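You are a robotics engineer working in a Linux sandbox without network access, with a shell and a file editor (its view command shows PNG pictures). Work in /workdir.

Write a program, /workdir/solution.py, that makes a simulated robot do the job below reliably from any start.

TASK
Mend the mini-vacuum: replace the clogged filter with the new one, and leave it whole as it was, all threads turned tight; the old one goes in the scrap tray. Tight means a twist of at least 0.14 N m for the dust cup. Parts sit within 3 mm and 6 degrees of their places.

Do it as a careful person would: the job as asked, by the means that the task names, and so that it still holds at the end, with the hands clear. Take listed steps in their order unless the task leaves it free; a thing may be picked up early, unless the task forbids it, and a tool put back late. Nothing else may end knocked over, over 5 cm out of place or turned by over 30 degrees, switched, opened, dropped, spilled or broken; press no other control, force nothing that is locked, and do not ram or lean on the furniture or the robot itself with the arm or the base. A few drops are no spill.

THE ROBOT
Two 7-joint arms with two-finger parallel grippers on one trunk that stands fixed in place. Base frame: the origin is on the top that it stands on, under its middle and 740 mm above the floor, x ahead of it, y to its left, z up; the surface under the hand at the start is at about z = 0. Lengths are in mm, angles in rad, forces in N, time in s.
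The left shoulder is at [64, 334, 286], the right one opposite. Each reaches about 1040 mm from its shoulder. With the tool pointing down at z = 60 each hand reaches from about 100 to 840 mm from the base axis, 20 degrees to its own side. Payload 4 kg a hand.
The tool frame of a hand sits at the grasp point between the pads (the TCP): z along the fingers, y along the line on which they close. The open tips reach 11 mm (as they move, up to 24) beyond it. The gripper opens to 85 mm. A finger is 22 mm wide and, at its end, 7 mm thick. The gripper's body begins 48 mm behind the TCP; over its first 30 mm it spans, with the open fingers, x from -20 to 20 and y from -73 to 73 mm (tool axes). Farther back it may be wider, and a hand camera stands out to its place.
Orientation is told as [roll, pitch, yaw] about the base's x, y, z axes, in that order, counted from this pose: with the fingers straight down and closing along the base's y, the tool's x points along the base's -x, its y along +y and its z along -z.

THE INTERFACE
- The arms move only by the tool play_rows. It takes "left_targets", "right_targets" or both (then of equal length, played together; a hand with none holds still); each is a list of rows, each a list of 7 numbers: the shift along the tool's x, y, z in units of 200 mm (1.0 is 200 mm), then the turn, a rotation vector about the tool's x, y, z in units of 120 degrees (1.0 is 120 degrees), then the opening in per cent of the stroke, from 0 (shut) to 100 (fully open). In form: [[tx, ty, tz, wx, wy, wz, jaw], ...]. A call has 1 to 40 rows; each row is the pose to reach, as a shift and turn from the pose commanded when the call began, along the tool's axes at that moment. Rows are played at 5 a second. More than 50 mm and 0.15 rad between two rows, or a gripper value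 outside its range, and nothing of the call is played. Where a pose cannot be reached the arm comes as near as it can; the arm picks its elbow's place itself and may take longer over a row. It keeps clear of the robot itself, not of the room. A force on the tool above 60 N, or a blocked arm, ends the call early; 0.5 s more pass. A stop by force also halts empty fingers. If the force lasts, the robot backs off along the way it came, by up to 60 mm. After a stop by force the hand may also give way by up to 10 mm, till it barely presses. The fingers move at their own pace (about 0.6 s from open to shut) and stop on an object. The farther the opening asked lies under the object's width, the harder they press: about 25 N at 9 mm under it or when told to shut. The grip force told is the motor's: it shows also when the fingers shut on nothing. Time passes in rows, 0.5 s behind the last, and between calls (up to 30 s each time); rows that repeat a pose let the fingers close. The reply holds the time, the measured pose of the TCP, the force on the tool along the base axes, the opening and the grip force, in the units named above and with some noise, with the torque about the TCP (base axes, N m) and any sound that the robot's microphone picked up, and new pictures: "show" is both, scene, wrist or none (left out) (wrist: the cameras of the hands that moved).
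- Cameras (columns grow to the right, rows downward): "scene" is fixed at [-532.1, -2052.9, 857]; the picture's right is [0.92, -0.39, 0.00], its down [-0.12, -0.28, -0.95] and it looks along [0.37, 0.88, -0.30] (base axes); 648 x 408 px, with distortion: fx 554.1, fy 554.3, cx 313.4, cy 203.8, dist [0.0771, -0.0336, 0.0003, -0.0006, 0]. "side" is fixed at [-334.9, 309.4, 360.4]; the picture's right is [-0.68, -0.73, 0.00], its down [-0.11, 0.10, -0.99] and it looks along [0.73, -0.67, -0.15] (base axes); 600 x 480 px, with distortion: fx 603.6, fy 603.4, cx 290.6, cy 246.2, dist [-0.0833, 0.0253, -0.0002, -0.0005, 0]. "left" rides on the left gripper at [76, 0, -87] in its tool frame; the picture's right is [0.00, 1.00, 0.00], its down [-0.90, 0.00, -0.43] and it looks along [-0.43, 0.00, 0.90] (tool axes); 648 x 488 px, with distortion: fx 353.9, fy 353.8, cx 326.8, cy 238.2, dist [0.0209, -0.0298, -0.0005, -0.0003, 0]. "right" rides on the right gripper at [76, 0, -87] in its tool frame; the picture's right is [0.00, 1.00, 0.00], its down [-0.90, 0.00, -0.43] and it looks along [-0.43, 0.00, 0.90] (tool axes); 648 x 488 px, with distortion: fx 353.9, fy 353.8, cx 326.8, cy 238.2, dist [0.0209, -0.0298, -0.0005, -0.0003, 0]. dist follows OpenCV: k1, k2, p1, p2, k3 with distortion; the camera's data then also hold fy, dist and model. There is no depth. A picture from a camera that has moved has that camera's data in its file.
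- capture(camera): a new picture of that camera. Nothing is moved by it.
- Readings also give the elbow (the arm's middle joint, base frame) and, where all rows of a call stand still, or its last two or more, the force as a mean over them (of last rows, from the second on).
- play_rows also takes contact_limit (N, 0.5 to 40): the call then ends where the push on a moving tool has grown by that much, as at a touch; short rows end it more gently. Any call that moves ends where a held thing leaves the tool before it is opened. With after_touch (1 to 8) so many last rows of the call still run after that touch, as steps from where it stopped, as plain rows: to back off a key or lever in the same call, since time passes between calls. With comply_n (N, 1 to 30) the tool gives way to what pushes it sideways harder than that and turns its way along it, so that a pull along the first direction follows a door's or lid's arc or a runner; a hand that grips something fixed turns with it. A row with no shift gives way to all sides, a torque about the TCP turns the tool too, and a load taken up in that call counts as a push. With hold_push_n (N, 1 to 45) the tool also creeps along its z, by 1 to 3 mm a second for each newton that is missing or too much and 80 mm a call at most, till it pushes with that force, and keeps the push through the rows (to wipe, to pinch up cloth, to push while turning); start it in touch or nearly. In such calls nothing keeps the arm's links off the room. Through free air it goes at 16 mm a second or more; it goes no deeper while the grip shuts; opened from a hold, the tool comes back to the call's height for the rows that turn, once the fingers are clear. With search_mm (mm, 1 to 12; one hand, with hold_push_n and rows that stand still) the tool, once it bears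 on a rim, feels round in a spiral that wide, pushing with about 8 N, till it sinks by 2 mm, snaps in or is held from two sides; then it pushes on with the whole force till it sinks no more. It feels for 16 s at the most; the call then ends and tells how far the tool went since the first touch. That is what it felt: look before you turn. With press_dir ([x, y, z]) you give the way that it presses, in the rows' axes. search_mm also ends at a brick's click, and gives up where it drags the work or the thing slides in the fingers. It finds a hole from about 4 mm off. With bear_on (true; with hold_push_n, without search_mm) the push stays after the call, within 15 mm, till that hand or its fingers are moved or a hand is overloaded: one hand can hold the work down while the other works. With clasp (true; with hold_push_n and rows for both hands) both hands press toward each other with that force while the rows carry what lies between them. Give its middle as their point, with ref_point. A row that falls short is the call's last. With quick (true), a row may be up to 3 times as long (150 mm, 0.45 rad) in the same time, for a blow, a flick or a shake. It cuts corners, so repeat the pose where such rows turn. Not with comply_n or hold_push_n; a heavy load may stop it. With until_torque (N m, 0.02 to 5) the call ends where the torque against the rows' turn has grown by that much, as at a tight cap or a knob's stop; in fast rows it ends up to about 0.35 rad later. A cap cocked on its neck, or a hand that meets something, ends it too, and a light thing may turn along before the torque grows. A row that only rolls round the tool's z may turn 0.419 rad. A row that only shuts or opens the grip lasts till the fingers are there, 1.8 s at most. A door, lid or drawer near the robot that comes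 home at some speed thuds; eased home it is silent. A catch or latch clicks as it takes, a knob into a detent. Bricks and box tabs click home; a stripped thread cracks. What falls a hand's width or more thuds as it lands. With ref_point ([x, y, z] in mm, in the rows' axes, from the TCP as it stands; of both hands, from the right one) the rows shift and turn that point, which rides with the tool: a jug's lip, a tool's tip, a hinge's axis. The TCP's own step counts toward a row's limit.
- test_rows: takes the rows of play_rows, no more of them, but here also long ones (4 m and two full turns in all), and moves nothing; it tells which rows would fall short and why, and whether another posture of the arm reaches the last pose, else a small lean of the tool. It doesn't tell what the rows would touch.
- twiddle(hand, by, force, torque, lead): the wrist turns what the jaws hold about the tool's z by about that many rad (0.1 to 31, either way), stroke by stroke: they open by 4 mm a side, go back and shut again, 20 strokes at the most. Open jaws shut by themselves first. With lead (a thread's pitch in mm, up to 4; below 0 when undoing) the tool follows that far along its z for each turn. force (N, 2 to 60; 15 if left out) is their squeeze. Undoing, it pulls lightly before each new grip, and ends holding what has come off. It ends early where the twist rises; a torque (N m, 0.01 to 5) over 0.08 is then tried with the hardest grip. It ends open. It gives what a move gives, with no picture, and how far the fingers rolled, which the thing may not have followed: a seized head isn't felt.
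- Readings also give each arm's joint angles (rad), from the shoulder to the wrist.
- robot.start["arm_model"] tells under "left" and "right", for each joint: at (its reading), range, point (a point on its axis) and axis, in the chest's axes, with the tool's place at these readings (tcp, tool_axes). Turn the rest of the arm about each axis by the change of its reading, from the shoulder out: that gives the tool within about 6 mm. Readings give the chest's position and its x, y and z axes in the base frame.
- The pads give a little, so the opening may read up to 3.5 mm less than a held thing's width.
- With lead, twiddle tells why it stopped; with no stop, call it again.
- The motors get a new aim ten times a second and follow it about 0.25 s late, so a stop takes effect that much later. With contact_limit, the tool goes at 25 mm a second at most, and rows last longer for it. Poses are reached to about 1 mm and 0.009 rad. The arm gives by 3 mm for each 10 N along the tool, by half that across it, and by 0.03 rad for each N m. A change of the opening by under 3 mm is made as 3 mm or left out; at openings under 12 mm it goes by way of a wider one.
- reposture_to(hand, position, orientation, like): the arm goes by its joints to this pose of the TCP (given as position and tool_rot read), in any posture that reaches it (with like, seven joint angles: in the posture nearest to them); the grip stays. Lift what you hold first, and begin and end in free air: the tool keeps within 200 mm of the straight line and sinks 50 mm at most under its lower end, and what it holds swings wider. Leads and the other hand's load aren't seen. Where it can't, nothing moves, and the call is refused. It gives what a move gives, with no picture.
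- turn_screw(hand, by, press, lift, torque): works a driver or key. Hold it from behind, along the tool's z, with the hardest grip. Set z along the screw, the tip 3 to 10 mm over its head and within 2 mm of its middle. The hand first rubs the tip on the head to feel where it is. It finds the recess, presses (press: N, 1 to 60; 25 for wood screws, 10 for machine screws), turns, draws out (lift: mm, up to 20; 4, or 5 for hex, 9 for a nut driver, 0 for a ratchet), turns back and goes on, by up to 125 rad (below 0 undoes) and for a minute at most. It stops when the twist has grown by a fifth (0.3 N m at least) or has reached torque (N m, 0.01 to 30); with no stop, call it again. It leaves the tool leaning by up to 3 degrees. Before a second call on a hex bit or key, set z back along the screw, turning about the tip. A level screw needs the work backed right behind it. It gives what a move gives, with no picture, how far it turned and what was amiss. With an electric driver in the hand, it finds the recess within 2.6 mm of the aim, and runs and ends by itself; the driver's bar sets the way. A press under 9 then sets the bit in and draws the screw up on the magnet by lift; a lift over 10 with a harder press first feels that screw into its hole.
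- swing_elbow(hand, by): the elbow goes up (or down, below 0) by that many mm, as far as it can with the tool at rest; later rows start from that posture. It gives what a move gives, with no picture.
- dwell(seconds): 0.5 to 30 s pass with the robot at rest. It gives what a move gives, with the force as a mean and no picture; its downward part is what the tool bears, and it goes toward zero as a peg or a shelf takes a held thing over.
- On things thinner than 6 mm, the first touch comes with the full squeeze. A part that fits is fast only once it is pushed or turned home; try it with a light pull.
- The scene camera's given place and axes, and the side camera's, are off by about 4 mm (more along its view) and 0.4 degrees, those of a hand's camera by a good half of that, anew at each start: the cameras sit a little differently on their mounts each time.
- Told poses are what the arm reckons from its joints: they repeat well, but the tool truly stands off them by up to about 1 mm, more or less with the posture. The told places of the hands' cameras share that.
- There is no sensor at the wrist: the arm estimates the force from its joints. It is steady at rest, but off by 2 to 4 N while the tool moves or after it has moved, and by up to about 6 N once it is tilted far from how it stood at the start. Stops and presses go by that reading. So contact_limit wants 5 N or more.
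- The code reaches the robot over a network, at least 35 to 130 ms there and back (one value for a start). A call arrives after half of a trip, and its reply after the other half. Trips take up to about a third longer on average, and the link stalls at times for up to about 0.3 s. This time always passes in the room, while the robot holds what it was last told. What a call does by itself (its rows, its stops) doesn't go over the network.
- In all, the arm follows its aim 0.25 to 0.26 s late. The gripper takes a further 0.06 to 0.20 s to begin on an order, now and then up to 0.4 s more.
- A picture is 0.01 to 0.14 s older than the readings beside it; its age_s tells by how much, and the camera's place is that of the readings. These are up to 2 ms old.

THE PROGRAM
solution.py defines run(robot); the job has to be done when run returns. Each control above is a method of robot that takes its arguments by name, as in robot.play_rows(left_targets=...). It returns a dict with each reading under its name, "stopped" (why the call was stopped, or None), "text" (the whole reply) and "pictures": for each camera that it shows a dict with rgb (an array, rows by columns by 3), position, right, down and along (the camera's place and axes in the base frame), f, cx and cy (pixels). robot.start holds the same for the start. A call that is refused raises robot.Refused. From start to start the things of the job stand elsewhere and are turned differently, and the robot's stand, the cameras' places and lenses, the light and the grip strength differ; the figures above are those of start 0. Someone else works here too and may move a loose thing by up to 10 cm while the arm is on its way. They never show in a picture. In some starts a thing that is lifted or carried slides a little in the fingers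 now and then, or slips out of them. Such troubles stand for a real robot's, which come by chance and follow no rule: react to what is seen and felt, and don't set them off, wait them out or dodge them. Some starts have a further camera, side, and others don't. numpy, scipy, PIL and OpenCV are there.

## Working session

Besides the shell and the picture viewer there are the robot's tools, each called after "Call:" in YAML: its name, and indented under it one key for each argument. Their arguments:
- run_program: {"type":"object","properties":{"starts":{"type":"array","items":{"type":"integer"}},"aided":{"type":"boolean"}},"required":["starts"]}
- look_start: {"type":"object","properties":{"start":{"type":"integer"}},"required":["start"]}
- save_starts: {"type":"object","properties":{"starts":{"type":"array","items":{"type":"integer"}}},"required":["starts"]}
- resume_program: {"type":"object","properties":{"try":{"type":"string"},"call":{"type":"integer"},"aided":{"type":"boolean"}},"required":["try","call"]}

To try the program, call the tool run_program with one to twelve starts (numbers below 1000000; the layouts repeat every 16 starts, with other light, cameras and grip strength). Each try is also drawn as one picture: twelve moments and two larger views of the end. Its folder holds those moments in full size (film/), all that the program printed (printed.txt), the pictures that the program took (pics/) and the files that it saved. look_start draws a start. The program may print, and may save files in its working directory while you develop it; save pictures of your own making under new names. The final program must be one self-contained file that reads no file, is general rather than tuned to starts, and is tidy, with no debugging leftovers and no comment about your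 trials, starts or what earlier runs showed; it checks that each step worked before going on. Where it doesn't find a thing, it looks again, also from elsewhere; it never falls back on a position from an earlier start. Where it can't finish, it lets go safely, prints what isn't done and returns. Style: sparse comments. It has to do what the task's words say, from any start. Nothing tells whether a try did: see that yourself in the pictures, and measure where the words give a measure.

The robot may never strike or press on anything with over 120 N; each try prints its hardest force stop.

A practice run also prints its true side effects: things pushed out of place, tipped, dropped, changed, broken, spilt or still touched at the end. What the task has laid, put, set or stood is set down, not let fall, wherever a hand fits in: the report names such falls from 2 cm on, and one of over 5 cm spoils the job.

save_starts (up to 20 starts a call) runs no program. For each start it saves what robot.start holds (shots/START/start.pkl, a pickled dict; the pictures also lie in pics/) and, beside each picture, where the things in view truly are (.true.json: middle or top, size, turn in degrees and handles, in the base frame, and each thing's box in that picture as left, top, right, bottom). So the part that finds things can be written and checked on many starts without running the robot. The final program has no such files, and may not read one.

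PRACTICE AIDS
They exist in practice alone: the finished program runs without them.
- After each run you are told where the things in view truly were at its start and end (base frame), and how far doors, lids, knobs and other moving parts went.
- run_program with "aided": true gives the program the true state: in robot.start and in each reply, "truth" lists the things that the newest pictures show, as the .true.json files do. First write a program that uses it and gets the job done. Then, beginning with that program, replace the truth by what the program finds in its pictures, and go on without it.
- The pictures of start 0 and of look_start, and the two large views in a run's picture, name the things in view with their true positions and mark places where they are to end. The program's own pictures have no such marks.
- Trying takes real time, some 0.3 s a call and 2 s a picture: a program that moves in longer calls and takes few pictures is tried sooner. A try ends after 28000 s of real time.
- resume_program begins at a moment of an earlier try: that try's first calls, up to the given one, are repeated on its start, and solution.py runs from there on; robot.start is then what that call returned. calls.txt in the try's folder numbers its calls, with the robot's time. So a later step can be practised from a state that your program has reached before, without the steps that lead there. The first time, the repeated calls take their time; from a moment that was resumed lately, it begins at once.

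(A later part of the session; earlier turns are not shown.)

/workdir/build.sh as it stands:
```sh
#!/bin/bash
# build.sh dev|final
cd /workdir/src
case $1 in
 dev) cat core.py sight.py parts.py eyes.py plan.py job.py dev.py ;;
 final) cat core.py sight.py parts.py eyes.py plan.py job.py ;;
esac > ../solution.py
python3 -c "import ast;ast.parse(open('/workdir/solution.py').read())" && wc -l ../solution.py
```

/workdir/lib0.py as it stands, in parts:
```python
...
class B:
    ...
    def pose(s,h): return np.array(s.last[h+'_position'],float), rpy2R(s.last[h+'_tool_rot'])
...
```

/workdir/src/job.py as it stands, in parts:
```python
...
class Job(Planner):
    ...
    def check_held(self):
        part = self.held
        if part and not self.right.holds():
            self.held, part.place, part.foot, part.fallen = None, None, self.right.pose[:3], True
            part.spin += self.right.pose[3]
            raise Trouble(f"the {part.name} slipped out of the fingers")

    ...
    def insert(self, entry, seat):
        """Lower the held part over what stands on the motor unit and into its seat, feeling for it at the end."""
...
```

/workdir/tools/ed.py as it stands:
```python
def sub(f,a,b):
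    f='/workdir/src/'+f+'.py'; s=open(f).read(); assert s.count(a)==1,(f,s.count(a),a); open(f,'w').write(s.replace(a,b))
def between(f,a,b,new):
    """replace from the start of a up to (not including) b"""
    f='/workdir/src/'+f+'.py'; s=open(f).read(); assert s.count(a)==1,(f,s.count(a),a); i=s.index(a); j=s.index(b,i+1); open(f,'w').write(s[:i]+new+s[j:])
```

Call:
run_program:
  starts: [615,617,622,623,624,625,626,627,628,629,630,631]

```text
start 615: the program ran to its end; ended at 522 s after 262 calls; force stops 0; side effects: none; picture: runs/057_start615/film.png
truly, at the start (base frame, mm): vacuum motor unit middle [280.0, -300.0, 69.0], turned -90.0 degrees; new filter middle [140.0, -341.0, 30.0], turned -48.0 degrees; dust cup middle [280.0, -300.0, 168.0], turned -90.0 degrees; crevice nozzle middle [280.0, -300.0, 227.0], turned -90.0 degrees; scrap top [269.0, -428.0, 4.0], turned 15.0 degrees; green spray head middle [435.0, -91.0, 56.0], turned -90.0 degrees; blue spray head middle [360.0, -91.0, 56.0], turned -90.0 degrees; yellow spray head middle [285.0, -91.0, 56.0], turned -90.0 degrees; peg board middle [360.0, -95.0, 26.0], turned -90.0 degrees; sprayer leaflet middle [619.0, 150.0, 133.0], turned -90.0 degrees; vacuum leaflet middle [610.0, -313.0, 133.0], turned -90.0 degrees; scrap tray middle [269.0, -428.0, 15.0], turned 15.0 degrees; dosing cup middle [205.0, -105.0, 28.0], turned -90.0 degrees; green screw collar middle [205.0, -30.0, 18.0], turned -90.0 degrees
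truly, at the end (base frame, mm): vacuum motor unit middle [280.0, -300.0, 69.0], turned -93.0 degrees; new filter middle [280.0, -300.0, 140.0], turned -31.0 degrees; dust cup middle [280.0, -300.0, 168.0], turned -88.0 degrees; crevice nozzle middle [280.0, -300.0, 227.0], turned -88.0 degrees; clogged filter middle [272.0, -428.0, 34.0], turned -150.0 degrees; scrap top [269.0, -428.0, 4.0], turned 15.0 degrees; yellow spray head middle [285.0, -91.0, 56.0], turned -90.0 degrees; sprayer leaflet middle [619.0, 150.0, 133.0], turned -90.0 degrees; blue spray head middle [360.0, -91.0, 56.0], turned -90.0 degrees; dosing cup middle [205.0, -105.0, 28.0], turned -90.0 degrees; green spray head middle [435.0, -91.0, 56.0], turned -90.0 degrees; scrap tray middle [269.0, -428.0, 15.0], turned 15.0 degrees; green screw collar middle [205.0, -30.0, 18.0], turned -90.0 degrees; peg board middle [360.0, -95.0, 26.0], turned -90.0 degrees; yellow bottle middle [450.0, 360.0, 61.0], turned -90.0 degrees
calls 262 sim 522 real 901 cpu 55  the foam sleeve slipped out of the fingers. | Done:

start 617: the program ran to its end; ended at 418 s after 231 calls; force stops 0; side effects: none; picture: runs/057_start617/film.png
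truly, at the start (base frame, mm): vacuum motor unit middle [230.0, -200.0, 69.0], turned -90.0 degrees; new filter middle [309.0, -181.0, 30.0], turned -3.0 degrees; dust cup middle [230.0, -200.0, 168.0], turned -90.0 degrees; crevice nozzle middle [230.0, -200.0, 227.0], turned -90.0 degrees; scrap top [278.0, -350.0, 4.0], turned -124.0 degrees; light switch rocker middle [685.0, -650.0, 453.0], turned to 7.0 degrees (shut -7.0, open 7.0); mophead leaflet middle [339.0, -660.0, 133.0], turned -90.0 degrees; green spray head middle [385.0, 9.0, 56.0], turned -90.0 degrees; blue spray head middle [310.0, 9.0, 56.0], turned -90.0 degrees; vacuum leaflet middle [546.0, -221.0, 133.0], turned -91.0 degrees; yellow spray head middle [235.0, 9.0, 56.0], turned -90.0 degrees; scrap tray middle [278.0, -350.0, 15.0], turned -124.0 degrees; peg board middle [310.0, 5.0, 26.0], turned -90.0 degrees
truly, at the end (base frame, mm): vacuum motor unit middle [230.0, -200.0, 69.0], turned -89.0 degrees; new filter middle [230.0, -200.0, 140.0], turned -20.0 degrees; dust cup middle [230.0, -200.0, 168.0], turned -89.0 degrees; crevice nozzle middle [230.0, -200.0, 227.0], turned -89.0 degrees; clogged filter middle [280.0, -348.0, 34.0], turned -132.0 degrees; scrap top [278.0, -350.0, 4.0], turned -124.0 degrees; sprayer leaflet middle [569.0, 250.0, 133.0], turned -90.0 degrees; yellow spray head middle [235.0, 9.0, 56.0], turned -90.0 degrees; dosing cup middle [155.0, -5.0, 28.0], turned -90.0 degrees; blue spray head middle [310.0, 9.0, 56.0], turned -90.0 degrees; scrap tray middle [278.0, -350.0, 15.0], turned -124.0 degrees; green spray head middle [385.0, 9.0, 56.0], turned -90.0 degrees; green screw collar middle [155.0, 70.0, 18.0], turned -90.0 degrees; peg board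 middle [310.0, 5.0, 26.0], turned -90.0 degrees; swivel post middle [120.0, -450.0, 28.0], turned 0.0 degrees
truly, parts that move: light switch rocker turns from -7 (shut) to 7 (open) degrees: 7 at the start, 7 to 7 on the way, 7 at the end
calls 231 sim 418 real 783 cpu 34  Done:

start 622: the program ran to its end; ended at 405 s after 229 calls; force stops 0; side effects: none; picture: runs/057_start622/film.png
truly, at the start (base frame, mm): vacuum motor unit middle [230.0, -200.0, 69.0], turned -90.0 degrees; new filter middle [102.0, -176.0, 30.0], turned -139.0 degrees; dust cup middle [230.0, -200.0, 168.0], turned -90.0 degrees; crevice nozzle middle [230.0, -200.0, 227.0], turned -90.0 degrees; scrap top [254.0, -326.0, 4.0], turned 166.0 degrees; green spray head middle [385.0, 9.0, 56.0], turned -90.0 degrees; blue spray head middle [310.0, 9.0, 56.0], turned -90.0 degrees; vacuum leaflet middle [558.0, -307.0, 133.0], turned -93.0 degrees; yellow spray head middle [235.0, 9.0, 56.0], turned -90.0 degrees; peg board middle [310.0, 5.0, 26.0], turned -90.0 degrees; sprayer leaflet middle [569.0, 250.0, 133.0], turned -90.0 degrees; dosing cup middle [155.0, -5.0, 28.0], turned -90.0 degrees; mophead leaflet middle [339.0, -660.0, 133.0], turned -90.0 degrees; scrap tray middle [254.0, -326.0, 15.0], turned 166.0 degrees; green screw collar middle [155.0, 70.0, 18.0], turned -90.0 degrees
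truly, at the end (base frame, mm): vacuum motor unit middle [230.0, -200.0, 69.0], turned -90.0 degrees; dust cup middle [230.0, -200.0, 168.0], turned -89.0 degrees; crevice nozzle middle [230.0, -200.0, 227.0], turned -89.0 degrees; clogged filter middle [256.0, -325.0, 34.0], turned -84.0 degrees; scrap top [254.0, -326.0, 4.0], turned 166.0 degrees; sprayer leaflet middle [569.0, 250.0, 133.0], turned -90.0 degrees; yellow spray head middle [235.0, 9.0, 56.0], turned -90.0 degrees; dosing cup middle [155.0, -5.0, 28.0], turned -90.0 degrees; blue spray head middle [310.0, 9.0, 56.0], turned -90.0 degrees; scrap tray middle [254.0, -326.0, 15.0], turned 166.0 degrees; green spray head middle [385.0, 9.0, 56.0], turned -90.0 degrees; green screw collar middle [155.0, 70.0, 18.0], turned -90.0 degrees; peg board middle [310.0, 5.0, 26.0], turned -90.0 degrees
calls 229 sim 405 real 785 cpu 34  Done:

start 623: the program ran to its end; ended at 434 s after 227 calls; force stops 0; side effects: none; picture: runs/057_start623/film.png
truly, at the start (base frame, mm): vacuum motor unit middle [280.0, -200.0, 69.0], turned -90.0 degrees; new filter middle [159.0, -286.0, 30.0], turned 150.0 degrees; dust cup middle [280.0, -200.0, 168.0], turned -90.0 degrees; crevice nozzle middle [280.0, -200.0, 227.0], turned -90.0 degrees; scrap top [376.0, -353.0, 4.0], turned -67.0 degrees; blue spray head middle [360.0, 9.0, 56.0], turned -90.0 degrees; green spray head middle [435.0, 9.0, 56.0], turned -90.0 degrees; yellow spray head middle [285.0, 9.0, 56.0], turned -90.0 degrees; light switch rocker middle [735.0, -650.0, 453.0], turned to 7.0 degrees (shut -7.0, open 7.0); mophead leaflet middle [389.0, -660.0, 133.0], turned -90.0 degrees; scrap tray middle [376.0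, -353.0, 15.0], turned -67.0 degrees; peg board middle [360.0, 5.0, 26.0], turned -90.0 degrees; dosing cup middle [205.0, -5.0, 28.0], turned -90.0 degrees; vacuum leaflet middle [608.0, -228.0, 133.0], turned -90.0 degrees
truly, at the end (base frame, mm): vacuum motor unit middle [280.0, -201.0, 69.0], turned -90.0 degrees; new filter middle [281.0, -202.0, 140.0], turned -168.0 degrees; dust cup middle [280.0, -201.0, 168.0], turned -91.0 degrees; crevice nozzle middle [280.0, -201.0, 227.0], turned -91.0 degrees; clogged filter middle [377.0, -353.0, 34.0], turned -126.0 degrees; scrap top [376.0, -353.0, 4.0], turned -67.0 degrees; sprayer leaflet middle [619.0, 250.0, 133.0], turned -90.0 degrees; scrap tray middle [376.0, -353.0, 15.0], turned -67.0 degrees; swivel post middle [170.0, -450.0, 28.0], turned 0.0 degrees; yellow spray head middle [285.0, 9.0, 56.0], turned -90.0 degrees; green spray head middle [435.0, 9.0, 56.0], turned -90.0 degrees; blue spray head middle [360.0, 9.0, 56.0], turned -90.0 degrees; cloth gripper middle [90.0, -450.0, 8.0], turned -90.0 degrees; dosing cup middle [205.0, -5.0, 28.0], turned -90.0 degrees
truly, parts that move: light switch rocker turns from -7 (shut) to 7 (open) degrees: 7 at the start, 7 to 7 on the way, 7 at the end
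calls 227 sim 434 real 833 cpu 33  Done:

start 624: the program ran to its end; ended at 421 s after 225 calls; force stops 0; side effects: none; picture: runs/057_start624/film.png
truly, at the start (base frame, mm): vacuum motor unit middle [230.0, -200.0, 69.0], turned -90.0 degrees; new filter middle [144.0, -363.0, 30.0], turned -21.0 degrees; dust cup middle [230.0, -200.0, 168.0], turned -90.0 degrees; crevice nozzle middle [230.0, -200.0, 227.0], turned -90.0 degrees; scrap top [274.0, -344.0, 4.0], turned -104.0 degrees; mophead leaflet middle [339.0, -660.0, 133.0], turned -90.0 degrees; light switch rocker middle [685.0, -650.0, 453.0], turned to 7.0 degrees (shut -7.0, open 7.0); green spray head middle [385.0, 9.0, 56.0], turned -90.0 degrees; blue spray head middle [310.0, 9.0, 56.0], turned -90.0 degrees; vacuum leaflet middle [564.0, -239.0, 133.0], turned -90.0 degrees; peg board middle [310.0, 5.0, 26.0], turned -90.0 degrees; sprayer leaflet middle [569.0, 250.0, 133.0], turned -90.0 degrees; scrap tray middle [274.0, -344.0, 15.0], turned -104.0 degrees
truly, at the end (base frame, mm): vacuum motor unit middle [230.0, -201.0, 69.0], turned -90.0 degrees; new filter middle [230.0, -202.0, 140.0], turned 32.0 degrees; dust cup middle [230.0, -201.0, 168.0], turned -89.0 degrees; crevice nozzle middle [230.0, -201.0, 227.0], turned -89.0 degrees; clogged filter middle [275.0, -341.0, 34.0], turned -131.0 degrees; scrap top [274.0, -344.0, 4.0], turned -104.0 degrees; sprayer leaflet middle [569.0, 250.0, 133.0], turned -90.0 degrees; yellow spray head middle [235.0, 9.0, 56.0], turned -90.0 degrees; dosing cup middle [155.0, -5.0, 28.0], turned -90.0 degrees; blue spray head middle [310.0, 9.0, 56.0], turned -90.0 degrees; scrap tray middle [274.0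, -344.0, 15.0], turned -104.0 degrees; green spray head middle [385.0, 9.0, 56.0], turned -90.0 degrees; green screw collar middle [155.0, 70.0, 18.0], turned -90.0 degrees; peg board middle [310.0, 5.0, 26.0], turned -90.0 degrees; swivel post middle [120.0, -450.0, 28.0], turned 0.0 degrees
truly, parts that move: light switch rocker turns from -7 (shut) to 7 (open) degrees: 7 at the start, 7 to 7 on the way, 7 at the end
calls 225 sim 421 real 799 cpu 34  Done:

start 625: the program ran to its end; ended at 423 s after 227 calls; force stops 0; side effects: none; picture: runs/057_start625/film.png
truly, at the start (base frame, mm): vacuum motor unit middle [280.0, -200.0, 69.0], turned -90.0 degrees; new filter middle [310.0, -80.0, 30.0], turned -118.0 degrees; dust cup middle [280.0, -200.0, 168.0], turned -90.0 degrees; crevice nozzle middle [280.0, -200.0, 227.0], turned -90.0 degrees; scrap top [249.0, -328.0, 4.0], turned -89.0 degrees; mophead leaflet middle [389.0, -660.0, 133.0], turned -90.0 degrees; swivel post middle [170.0, -450.0, 28.0], turned 0.0 degrees; blue spray head middle [360.0, 9.0, 56.0], turned -90.0 degrees; green spray head middle [435.0, 9.0, 56.0], turned -90.0 degrees; scrap tray middle [249.0, -328.0, 15.0], turned -89.0 degrees; yellow spray head middle [285.0, 9.0, 56.0], turned -90.0 degrees; light switch rocker middle [735.0, -650.0, 453.0], turned to 7.0 degrees (shut -7.0, open 7.0); mop frame middle [140.0, -645.0, 24.0], turned -90.0 degrees; cloth gripper middle [90.0, -450.0, 8.0], turned -90.0 degrees; peg board middle [360.0, 5.0, 26.0], turned -90.0 degrees
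truly, at the end (base frame, mm): vacuum motor unit middle [281.0, -199.0, 69.0], turned -90.0 degrees; new filter middle [281.0, -199.0, 140.0], turned -179.0 degrees; dust cup middle [281.0, -199.0, 168.0], turned -89.0 degrees; crevice nozzle middle [281.0, -199.0, 227.0], turned -89.0 degrees; clogged filter middle [250.0, -329.0, 34.0], turned -96.0 degrees; scrap top [249.0, -328.0, 4.0], turned -89.0 degrees; sprayer leaflet middle [619.0, 250.0, 133.0], turned -90.0 degrees; yellow spray head middle [285.0, 9.0, 56.0], turned -90.0 degrees; dosing cup middle [205.0, -5.0, 28.0], turned -90.0 degrees; blue spray head middle [360.0, 9.0, 56.0], turned -90.0 degrees; scrap tray middle [249.0, -328.0, 15.0], turned -89.0 degrees; green spray head middle [435.0, 9.0, 56.0], turned -90.0 degrees; green screw collar middle [205.0, 70.0, 18.0], turned -90.0 degrees; peg board middle [360.0, 5.0, 26.0], turned -90.0 degrees
truly, parts that move: light switch rocker turns from -7 (shut) to 7 (open) degrees: 7 at the start, 7 to 7 on the way, 7 at the end
calls 227 sim 423 real 793 cpu 37  Done:

start 626: the program ran to its end; ended at 486 s after 244 calls; force stops 0; side effects: none; picture: runs/057_start626/film.png
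truly, at the start (base frame, mm): vacuum motor unit middle [230.0, -200.0, 69.0], turned -90.0 degrees; new filter middle [188.0, -134.0, 30.0], turned 31.0 degrees; dust cup middle [230.0, -200.0, 168.0], turned -90.0 degrees; crevice nozzle middle [230.0, -200.0, 227.0], turned -90.0 degrees; scrap top [229.0, -348.0, 4.0], turned -94.0 degrees; green spray head middle [385.0, 9.0, 56.0], turned -90.0 degrees; blue spray head middle [310.0, 9.0, 56.0], turned -90.0 degrees; mophead leaflet middle [339.0, -660.0, 133.0], turned -90.0 degrees; yellow spray head middle [235.0, 9.0, 56.0], turned -90.0 degrees; vacuum leaflet middle [560.0, -232.0, 133.0], turned -90.0 degrees; peg board middle [310.0, 5.0, 26.0], turned -90.0 degrees
truly, at the end (base frame, mm): vacuum motor unit middle [230.0, -201.0, 69.0], turned -87.0 degrees; new filter middle [230.0, -201.0, 140.0], turned -27.0 degrees; dust cup middle [230.0, -201.0, 168.0], turned -90.0 degrees; crevice nozzle middle [230.0, -201.0, 227.0], turned -90.0 degrees; clogged filter middle [228.0, -348.0, 34.0], turned -144.0 degrees; scrap top [229.0, -348.0, 4.0], turned -94.0 degrees; sprayer leaflet middle [569.0, 250.0, 133.0], turned -90.0 degrees; yellow spray head middle [235.0, 9.0, 56.0], turned -90.0 degrees; dosing cup middle [155.0, -5.0, 28.0], turned -90.0 degrees; blue spray head middle [310.0, 9.0, 56.0], turned -90.0 degrees; scrap tray middle [229.0, -348.0, 15.0], turned -94.0 degrees; green spray head middle [385.0, 9.0, 56.0], turned -90.0 degrees; green screw collar middle [155.0, 70.0, 18.0], turned -90.0 degrees; peg board middle [310.0, 5.0, 26.0], turned -90.0 degrees
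calls 244 sim 486 real 956 cpu 36  Done:

start 627: the program ran to its end; ended at 424 s after 231 calls; force stops 0; side effects: none; picture: runs/057_start627/film.png
truly, at the start (base frame, mm): vacuum motor unit middle [230.0, -200.0, 69.0], turned -90.0 degrees; new filter middle [155.0, -143.0, 30.0], turned 159.0 degrees; dust cup middle [230.0, -200.0, 168.0], turned -90.0 degrees; crevice nozzle middle [230.0, -200.0, 227.0], turned -90.0 degrees; scrap top [279.0, -344.0, 4.0], turned -59.0 degrees; green spray head middle [385.0, 9.0, 56.0], turned -90.0 degrees; blue spray head middle [310.0, 9.0, 56.0], turned -90.0 degrees; vacuum leaflet middle [556.0, -226.0, 133.0], turned -92.0 degrees; yellow spray head middle [235.0, 9.0, 56.0], turned -90.0 degrees; peg board middle [310.0, 5.0, 26.0], turned -90.0 degrees; sprayer leaflet middle [569.0, 250.0, 133.0], turned -90.0 degrees; mophead leaflet middle [339.0, -660.0, 133.0], turned -90.0 degrees; scrap tray middle [279.0, -344.0, 15.0], turned -59.0 degrees
truly, at the end (base frame, mm): vacuum motor unit middle [229.0, -201.0, 69.0], turned -90.0 degrees; new filter middle [229.0, -201.0, 140.0], turned 81.0 degrees; dust cup middle [229.0, -201.0, 168.0], turned -90.0 degrees; crevice nozzle middle [229.0, -201.0, 227.0], turned -90.0 degrees; clogged filter middle [278.0, -344.0, 34.0], turned -119.0 degrees; scrap top [279.0, -344.0, 4.0], turned -59.0 degrees; sprayer leaflet middle [569.0, 250.0, 133.0], turned -90.0 degrees; yellow spray head middle [235.0, 9.0, 56.0], turned -90.0 degrees; dosing cup middle [155.0, -5.0, 28.0], turned -90.0 degrees; blue spray head middle [310.0, 9.0, 56.0], turned -90.0 degrees; scrap tray middle [279.0, -344.0, 15.0], turned -59.0 degrees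; green spray head middle [385.0, 9.0, 56.0], turned -90.0 degrees; green screw collar middle [155.0, 70.0, 18.0], turned -90.0 degrees; peg board middle [310.0, 5.0, 26.0], turned -90.0 degrees; swivel post middle [120.0, -450.0, 28.0], turned 0.0 degrees
calls 231 sim 423 real 844 cpu 32  Done:

start 628: the program ran to its end; ended at 443 s after 227 calls; force stops 0; side effects: none; picture: runs/057_start628/film.png
truly, at the start (base frame, mm): vacuum motor unit middle [280.0, -200.0, 69.0], turned -90.0 degrees; new filter middle [184.0, -147.0, 30.0], turned 19.0 degrees; dust cup middle [280.0, -200.0, 168.0], turned -90.0 degrees; crevice nozzle middle [280.0, -200.0, 227.0], turned -90.0 degrees; scrap top [229.0, -332.0, 4.0], turned -114.0 degrees; green spray head middle [435.0, 9.0, 56.0], turned -90.0 degrees; blue spray head middle [360.0, 9.0, 56.0], turned -90.0 degrees; vacuum leaflet middle [585.0, -197.0, 133.0], turned -93.0 degrees; mophead leaflet middle [389.0, -660.0, 133.0], turned -90.0 degrees; yellow spray head middle [285.0, 9.0, 56.0], turned -90.0 degrees; peg board middle [360.0, 5.0, 26.0], turned -90.0 degrees; scrap tray middle [229.0, -332.0, 15.0], turned -114.0 degrees; swivel post middle [170.0, -450.0, 28.0], turned 0.0 degrees; light switch rocker middle [735.0, -650.0, 453.0], turned to 7.0 degrees (shut -7.0, open 7.0); dosing cup middle [205.0, -5.0, 28.0], turned -90.0 degrees
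truly, at the end (base frame, mm): vacuum motor unit middle [281.0, -200.0, 69.0], turned -82.0 degrees; new filter middle [281.0, -200.0, 140.0], turned -38.0 degrees; dust cup middle [281.0, -200.0, 168.0], turned -89.0 degrees; crevice nozzle middle [281.0, -200.0, 227.0], turned -89.0 degrees; clogged filter middle [229.0, -330.0, 34.0], turned -133.0 degrees; scrap top [229.0, -332.0, 4.0], turned -114.0 degrees; yellow spray head middle [285.0, 9.0, 56.0], turned -90.0 degrees; sprayer leaflet middle [619.0, 250.0, 133.0], turned -90.0 degrees; dosing cup middle [205.0, -5.0, 28.0], turned -90.0 degrees; blue spray head middle [360.0, 9.0, 56.0], turned -90.0 degrees; scrap tray middle [229.0, -332.0, 15.0], turned -114.0 degrees; green spray head middle [435.0, 9.0, 56.0], turned -90.0 degrees; green screw collar middle [205.0, 70.0, 18.0], turned -90.0 degrees; peg board middle [360.0, 5.0, 26.0], turned -90.0 degrees
truly, parts that move: light switch rocker turns from -7 (shut) to 7 (open) degrees: 7 at the start, 7 to 7 on the way, 7 at the end
calls 227 sim 443 real 832 cpu 37  Done:

start 629: the program ran to its end; ended at 423 s after 234 calls; force stops 0; side effects: none; picture: runs/057_start629/film.png
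truly, at the start (base frame, mm): vacuum motor unit middle [280.0, -200.0, 69.0], turned -90.0 degrees; new filter middle [165.0, -236.0, 30.0], turned -57.0 degrees; dust cup middle [280.0, -200.0, 168.0], turned -90.0 degrees; crevice nozzle middle [280.0, -200.0, 227.0], turned -90.0 degrees; scrap top [377.0, -364.0, 4.0], turned -87.0 degrees; green spray head middle [435.0, 9.0, 56.0], turned -90.0 degrees; blue spray head middle [360.0, 9.0, 56.0], turned -90.0 degrees; yellow spray head middle [285.0, 9.0, 56.0], turned -90.0 degrees; peg board middle [360.0, 5.0, 26.0], turned -90.0 degrees; mophead leaflet middle [389.0, -660.0, 133.0], turned -90.0 degrees; scrap tray middle [377.0, -364.0, 15.0], turned -87.0 degrees; sprayer leaflet middle [619.0, 250.0, 133.0], turned -90.0 degrees; vacuum leaflet middle [599.0, -290.0, 133.0], turned -90.0 degrees
truly, at the end (base frame, mm): vacuum motor unit middle [280.0, -201.0, 69.0], turned -91.0 degrees; new filter middle [279.0, -201.0, 140.0], turned -117.0 degrees; dust cup middle [280.0, -201.0, 168.0], turned -91.0 degrees; crevice nozzle middle [280.0, -201.0, 227.0], turned -91.0 degrees; clogged filter middle [376.0, -364.0, 34.0], turned -84.0 degrees; scrap top [377.0, -364.0, 4.0], turned -87.0 degrees; yellow spray head middle [285.0, 9.0, 56.0], turned -90.0 degrees; sprayer leaflet middle [619.0, 250.0, 133.0], turned -90.0 degrees; dosing cup middle [205.0, -5.0, 28.0], turned -90.0 degrees; blue spray head middle [360.0, 9.0, 56.0], turned -90.0 degrees; green spray head middle [435.0, 9.0, 56.0], turned -90.0 degrees; green screw collar middle [205.0, 70.0, 18.0], turned -90.0 degrees; peg board middle [360.0, 5.0, 26.0], turned -90.0 degrees
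calls 234 sim 422 real 813 cpu 45  the foam sleeve slipped out of the fingers. | Done:

start 630: the program ran to its end; ended at 425 s after 228 calls; force stops 0; side effects: none; picture: runs/057_start630/film.png
truly, at the start (base frame, mm): vacuum motor unit middle [330.0, -200.0, 69.0], turned -90.0 degrees; new filter middle [188.0, -392.0, 30.0], turned 53.0 degrees; dust cup middle [330.0, -200.0, 168.0], turned -90.0 degrees; crevice nozzle middle [330.0, -200.0, 227.0], turned -90.0 degrees; scrap top [330.0, -357.0, 4.0], turned -95.0 degrees; green spray head middle [485.0, 9.0, 56.0], turned -90.0 degrees; blue spray head middle [410.0, 9.0, 56.0], turned -90.0 degrees; yellow spray head middle [335.0, 9.0, 56.0], turned -90.0 degrees; peg board middle [410.0, 5.0, 26.0], turned -90.0 degrees; vacuum leaflet middle [650.0, -215.0, 133.0], turned -86.0 degrees; dosing cup middle [255.0, -5.0, 28.0], turned -90.0 degrees; scrap tray middle [330.0, -357.0, 15.0], turned -95.0 degrees; swivel post middle [220.0, -450.0, 28.0], turned 0.0 degrees; mophead leaflet middle [439.0, -660.0, 133.0], turned -90.0 degrees; green screw collar middle [255.0, 70.0, 18.0], turned -90.0 degrees
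truly, at the end (base frame, mm): vacuum motor unit middle [330.0, -201.0, 69.0], turned -88.0 degrees; new filter middle [330.0, -201.0, 140.0], turned 169.0 degrees; dust cup middle [330.0, -201.0, 168.0], turned -88.0 degrees; crevice nozzle middle [330.0, -201.0, 227.0], turned -88.0 degrees; clogged filter middle [330.0, -357.0, 34.0], turned -144.0 degrees; scrap top [330.0, -357.0, 4.0], turned -95.0 degrees; yellow spray head middle [335.0, 9.0, 56.0], turned -90.0 degrees; sprayer leaflet middle [669.0, 250.0, 133.0], turned -90.0 degrees; blue spray head middle [410.0, 9.0, 56.0], turned -90.0 degrees; dosing cup middle [255.0, -5.0, 28.0], turned -90.0 degrees; green spray head middle [485.0, 9.0, 56.0], turned -90.0 degrees; scrap tray middle [330.0, -357.0, 15.0], turned -95.0 degrees; green screw collar middle [255.0, 70.0, 18.0], turned -90.0 degrees; peg board middle [410.0, 5.0, 26.0], turned -90.0 degrees
calls 228 sim 425 real 826 cpu 34  Done:

start 631: the program ran to its end; ended at 513 s after 260 calls; force stops 0; side effects: none; picture: runs/057_start631/film.png
truly, at the start (base frame, mm): vacuum motor unit middle [280.0, -300.0, 69.0], turned -90.0 degrees; new filter middle [140.0, -341.0, 30.0], turned -48.0 degrees; dust cup middle [280.0, -300.0, 168.0], turned -90.0 degrees; crevice nozzle middle [280.0, -300.0, 227.0], turned -90.0 degrees; scrap top [269.0, -428.0, 4.0], turned 15.0 degrees; blue spray head middle [360.0, -91.0, 56.0], turned -90.0 degrees; green spray head middle [435.0, -91.0, 56.0], turned -90.0 degrees; yellow spray head middle [285.0, -91.0, 56.0], turned -90.0 degrees; mophead leaflet middle [389.0, -760.0, 133.0], turned -90.0 degrees; scrap tray middle [269.0, -428.0, 15.0], turned 15.0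 degrees; peg board middle [360.0, -95.0, 26.0], turned -90.0 degrees; light switch rocker middle [735.0, -750.0, 453.0], turned to 7.0 degrees (shut -7.0, open 7.0)
truly, at the end (base frame, mm): vacuum motor unit middle [280.0, -300.0, 69.0], turned -86.0 degrees; new filter middle [279.0, -299.0, 140.0], turned -24.0 degrees; dust cup middle [280.0, -300.0, 168.0], turned 98.0 degrees; crevice nozzle middle [280.0, -300.0, 227.0], turned 98.0 degrees; clogged filter middle [271.0, -426.0, 34.0], turned -145.0 degrees; scrap top [269.0, -428.0, 4.0], turned 15.0 degrees; yellow spray head middle [285.0, -91.0, 56.0], turned -90.0 degrees; sprayer leaflet middle [619.0, 150.0, 133.0], turned -90.0 degrees; blue spray head middle [360.0, -91.0, 56.0], turned -90.0 degrees; dosing cup middle [205.0, -105.0, 28.0], turned -90.0 degrees; green spray head middle [435.0, -91.0, 56.0], turned -90.0 degrees; scrap tray middle [269.0, -428.0, 15.0], turned 15.0 degrees; green screw collar middle [205.0, -30.0, 18.0], turned -90.0 degrees; peg board middle [360.0, -95.0, 26.0], turned -90.0 degrees; yellow bottle middle [450.0, 360.0, 61.0], turned -90.0 degrees
truly, parts that move: light switch rocker turns from -7 (shut) to 7 (open) degrees: 7 at the start, 7 to 7 on the way, 7 at the end
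calls 260 sim 513 real 976 cpu 53  the dust cup slipped out of the fingers. | Done:
```

```bash
cd /workdir && cp -r src view/src_057; python3 /tmp/ins2.py 'runs/057_*/log.txt'; python3 /tmp/ins3.py 'runs/057_*/log.txt'; grep -n "insert foam\|insert mesh" runs/057_start626/log.txt | head; grep -n -B12 -A2 "^Trying" runs/057_start615/log.txt | cut -c1-170 | head -24
```

```text
new 13 searched 1 mean [ 5.3 -2.2  0.6] pos 1 fails ['057_start626'] final off [ 0.28 -0.26  0.34] [1.59 1.22 1.38]
   first touch z (array([160.]), array([13]))
mesh 12 searched 5 mean [ 1.8 -0.2 -4.4] pos 4 fails [] final off [-0.09 -0.09 -0.22] [1.26 0.41 1.06]
   first touch z (array([160., 170., 200.]), array([8, 2, 2]))
dust 12 searched 2 mean [ -0.7  -0.9 -25.5] pos 0 fails [] final off [0.04 0.52 0.22] [0.59 1.04 1.26]
   first touch z (array([210., 280.]), array([11,  1]))
160 8 final off, entry-seat, seen after - seat [-0.09 -0.    0.34 -0.01  0.15 -0.07] [1.21 0.35 1.17 0.47 1.06 0.37]
170 2 final off, entry-seat, seen after - seat [ 0.28 -0.22  0.63 -0.02  0.8  -0.11] [1.44 0.62 1.   1.04 0.93 0.73]
200 2 final off, entry-seat, seen after - seat [-0.48 -0.29 -1.22  0.34  0.25 -0.21] [1.14 0.16 0.27 0.84 0.26 0.11]
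193:   insert foam sleeve True off 0.7 0.4 3.3
220:   insert mesh shroud True off -2.3 -1.9 2.2
87-   locate foam sleeve 0.80 stand at[280.5 -300.2 118.0]
88-83 t171 R  approach<grasp p[280.2 -299.9 155.7] r[0.00 0.00 -3.03] F[0.5 1.3 -0.8] o53.5 ff0.1 q7 -0.1
89-84 t173 R  grip<grasp p[280.0 -300.0 155.5] r[-0.00 -0.00 -3.04] F[0.0 1.4 -0.9] o35.3 ff28.5 q7 -0.1
90-85 t174 R  comes_free<lift p[280.4 -300.1 170.9] r[-0.00 -0.00 -3.04] F[-1.0 1.8 -2.9] o35.3 ff28.7 q7 -0.0
91-86 t176 R  rise<lift p[280.1 -300.2 240.7] r[-0.00 -0.00 -3.04] F[-0.3 0.0 -0.7] o35.3 ff29.1 q7 0.0
92-87 PIC#19 watch_held<lift 
93-   held foam sleeve 0.95 0.95 in[-0.0 0.4 38.1] slant-0.6 hand at[280.0 -300.5 202.6]
94-89 t182 R  travel<go_above p[317.4 -204.4 122.1] r[0.00 0.01 -1.26] F[-0.1 1.7 -1.7] o34.9 ff28.3 q7 1.2
95-90 PIC#20 watch_held<put 
96-   held foam sleeve 0.97 0.97 in[-1.6 0.4 37.4] slant-1.6 hand at[318.1 -205.4 84.7] ax[-0.00 0.02 1.00]
97-91 t183 R  lower<put p[317.9 -204.6 114.2] r[-0.00 0.01 -1.25] F[-0.6 -0.1 -0.3] o0.0 ff23.0 q7 1.2 stopped in row 2 (right hand): the held thing left the tool
98-   lower None off 0.3 -1.0 76.8
99:Trying again: the foam sleeve slipped out of the fingers.
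100-92 t184 R  grip<recover p[317.6 -204.7 113.9] r[-0.00 0.01 -1.25] F[-0.5 -0.2 -0.1] o53.1 ff0.0 q7 1.2
101-93 t185 R  rise<recover p[317.4 -204.5 122.8] r[0.00 0.01 -1.25] F[-0.8 1.9 -1.5] o53.1 ff0.0 q7 1.2
```

```bash
cd /workdir && awk '/insert new filter False/{f=NR} {a[NR]=$0} END{for(i=f-18;i<=f+20;i++)print a[i]}' runs/057_start626/log.txt | cut -c1-185; echo; f=$(grep -l "first touch" runs/057_*/log.txt | xargs grep -l "insert<fit_on p\[[0-9.]* [-0-9.]* 2[78][0-9]\.[0-9]\].*TOUCH"); echo $f; grep -B9 "insert dust" $f | cut -c1-185 | head -14
```

```text
120 t226 R  approach<grasp p[188.3 -133.4 91.8] r[0.00 -0.35 -1.47] F[0.4 0.5 -1.4] o44.4 ff0.1 q7 -0.0
121 PIC#28 approach<grasp 
   locate new filter 0.56 table at[188.0 -134.5 0.0]
122 t229 R  approach<grasp p[188.7 -134.5 49.9] r[0.00 -0.35 -1.47] F[0.0 -1.7 -0.5] o44.4 ff0.0 q7 -0.1
123 t230 R  grip<grasp p[188.7 -134.8 49.7] r[0.00 -0.35 -1.47] F[-0.2 -1.9 -0.2] o25.9 ff21.7 q7 -0.1
124 t232 R  comes_free<lift p[188.6 -134.7 65.3] r[0.00 -0.35 -1.47] F[1.4 -0.8 -3.2] o25.9 ff22.3 q7 -0.1
125 t233 R  rise<lift p[188.1 -134.5 135.5] r[-0.00 -0.35 -1.47] F[-0.2 -0.9 -3.3] o25.9 ff22.3 q7 0.1
126 PIC#29 watch_held<lift 
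   held new filter 0.67 0.69 0.26 0.69 0.53 in[18.7 -0.3 43.5] slant20.7 hand at[187.5 -131.8 88.2]
128 t238 R  travel<go_above p[225.2 -204.4 242.3] r[0.00 -0.36 -2.52] F[0.9 0.1 -3.0] o25.9 ff22.2 q7 -0.1
129 PIC#30 watch_held<fit_on 
   held new filter 0.86 0.86 in[18.8 -0.3 43.1] slant20.4 hand at[227.2 -202.8 195.3]
   seat 0.88 232.1 -199.1 0.0 0.0
130 t239 R  insert<fit_on p[230.1 -200.6 241.7] r[-0.01 -0.35 -2.51] F[-1.9 -0.6 -0.9] o25.9 ff22.0 q7 -0.1
131 t243 R  insert<fit_on p[230.4 -201.1 175.7] r[-0.01 -0.35 -2.51] F[0.8 -0.9 -0.2] o25.9 ff22.0 q7 -0.1
132 t245 R  insert<fit_on p[230.3 -200.7 159.6] r[-0.01 -0.35 -2.51] F[-2.2 1.4 0.4] o25.9 ff21.7 q7 -0.1 stopped in row 8 (right hand): TOUCH
133 t262 R  insert<fit_on p[224.9 -201.8 160.0] r[0.01 -0.33 -2.52] F[2.4 -0.8 7.4] o25.9 ff22.0 q7 -0.1 the right tool went since the first touch: [-5.6, -1.4, 0.6]
134 t279 R  insert<fit_on p[222.3 -201.3 160.6] r[0.00 -0.34 -2.52] F[3.4 -2.4 6.2] o25.9 ff22.0 q7 -0.1 the right tool went since the first touch: [-2.6, 0.5, 0.6]
   insert new filter False off -7.1 0.1 3.7
135 t281 R  rise<fit_on p[220.9 -202.5 239.9] r[-0.01 -0.34 -2.51] F[-1.3 0.5 -3.4] o25.9 ff22.3 q7 -0.1
136 PIC#31 watch_held<fit_on 
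   held new filter 0.80 0.80 in[19.7 -0.1 42.4] slant22.3 hand at[224.2 -199.4 193.4] ax[-0.04 -0.04 1.00]
138 t282 R  travel<go_above p[228.9 -201.3 241.1] r[-0.00 -0.39 -2.52] F[-0.6 -1.3 -2.6] o25.9 ff21.7 q7 -0.1
139 PIC#32 watch_held<fit_on 
   held new filter 0.78 0.78 in[19.8 -0.1 42.4] slant22.5 hand at[230.6 -199.8 194.4] ax[-0.00 -0.00 1.00]
   seat 0.87 231.7 -199.0 0.0 0.0
140 t284 R  insert<fit_on p[230.2 -200.1 241.9] r[0.00 -0.39 -2.52] F[-0.9 -0.5 -2.0] o25.9 ff21.8 q7 -0.1
141 t287 R  insert<fit_on p[229.1 -199.8 175.9] r[0.00 -0.39 -2.52] F[0.3 -1.5 -1.3] o25.9 ff22.0 q7 -0.1
142 t288 R  trim<insert p[229.8 -200.6 176.2] r[0.00 -0.39 -2.52] F[0.4 -1.3 -1.3] o25.9 ff21.8 q7 -0.1
143 t290 R  insert<fit_on p[230.3 -200.8 159.2] r[0.00 -0.39 -2.52] F[2.1 -0.2 0.2] o25.9 ff22.0 q7 -0.1 stopped in row 8 (right hand): TOUCH
   insert new filter True off 0.3 -0.4 2.5
144 t291 R  grip<let_go p[230.3 -200.8 159.1] r[0.00 -0.39 -2.52] F[2.0 -0.2 -0.3] o44.9 ff0.0 q7 -0.1
145 t293 R  rise<let_go p[230.6 -200.1 242.1] r[0.00 -0.39 -2.52] F[0.0 -1.2 -4.4] o44.9 ff0.0 q7 -0.1
146 PIC#33 fit_on<advance 
   locate new filter 0.94 stand at[231.7 -199.2 110.0]
148 t296 R  travel<go_above p[364.8 -229.8 122.4] r[-0.01 -0.01 -2.30] F[-0.1 -2.2 -1.4] o53.5 ff0.1 q7 0.4
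149 PIC#34 approach<grasp 
   locate foam sleeve 1.06 table at[365.7 -231.0 0.0]
150 t299 R  approach<grasp p[365.6 -231.7 79.3] r[-0.01 -0.00 -2.30] F[-0.3 1.0 -0.5] o53.5 ff0.0 q7 0.4

runs/057_start630/log.txt
   held dust cup 0.60 0.67 0.62 0.57 0.67 in[-7.8 0.0 96.3] slant-5.1 hand at[338.5 -253.4 209.7] ax[-0.01 0.09 1.00]
   locate mesh shroud 0.83 stand at[330.7 -200.0 118.0]
   locate mesh shroud 0.82 stand at[330.7 -200.0 118.0]
   seat 0.83 0.82 330.7 -200.0 0.0 0.0
185 t308 R  insert<fit_on p[330.3 -200.5 305.2] r[0.00 0.09 -1.42] F[0.2 -1.4 0.1] o54.9 ff40.8 q7 1.4
186 t309 R  insert<fit_on p[330.3 -200.7 280.4] r[0.00 0.09 -1.42] F[-0.3 -0.1 0.4] o54.9 ff40.9 q7 1.4
187 t310 R  insert<fit_on p[331.6 -200.2 276.9] r[0.00 0.09 -1.42] F[-0.9 0.1 1.3] o54.9 ff40.7 q7 1.4 stopped in row 3 (right hand): TOUCH
188 t323 R  insert<fit_on p[329.4 -199.3 226.3] r[-0.00 0.09 -1.42] F[2.2 -0.5 -0.3] o54.9 ff40.7 q7 1.4 the right tool went since the first touch: [-2.5, 1.0, -50.7] stopped in row 2 (
189 t340 R  insert<fit_on p[337.1 -200.4 222.1] r[-0.03 0.10 -1.42] F[-2.1 1.7 7.4] o54.9 ff41.6 q7 1.4 the right tool went since the first touch: [6.5, -1.3, -3.7]
   insert dust cup True off 3.6 1.3 1.6
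```

```bash
cd /workdir && cat > /tmp/e2.py <<'E'
import sys; sys.path.insert(0,'/workdir/tools')
from ed import sub
sub('job','''        for _ in range(2):
            self.check_held()
            if right.pose[2] - home[2] > 2.5:
''','''        slack = 4.2 if part is self.new else 2.5
        for _ in range(2):
            self.check_held()
            if right.pose[2] - home[2] > slack:
''')
sub('job','''(15 if part is self.cup else 3.5)''','''(15 if part is self.cup else slack + 1)''')
E
python3 /tmp/e2.py; ./build.sh dev
```

```text
1846 ../solution.py
```

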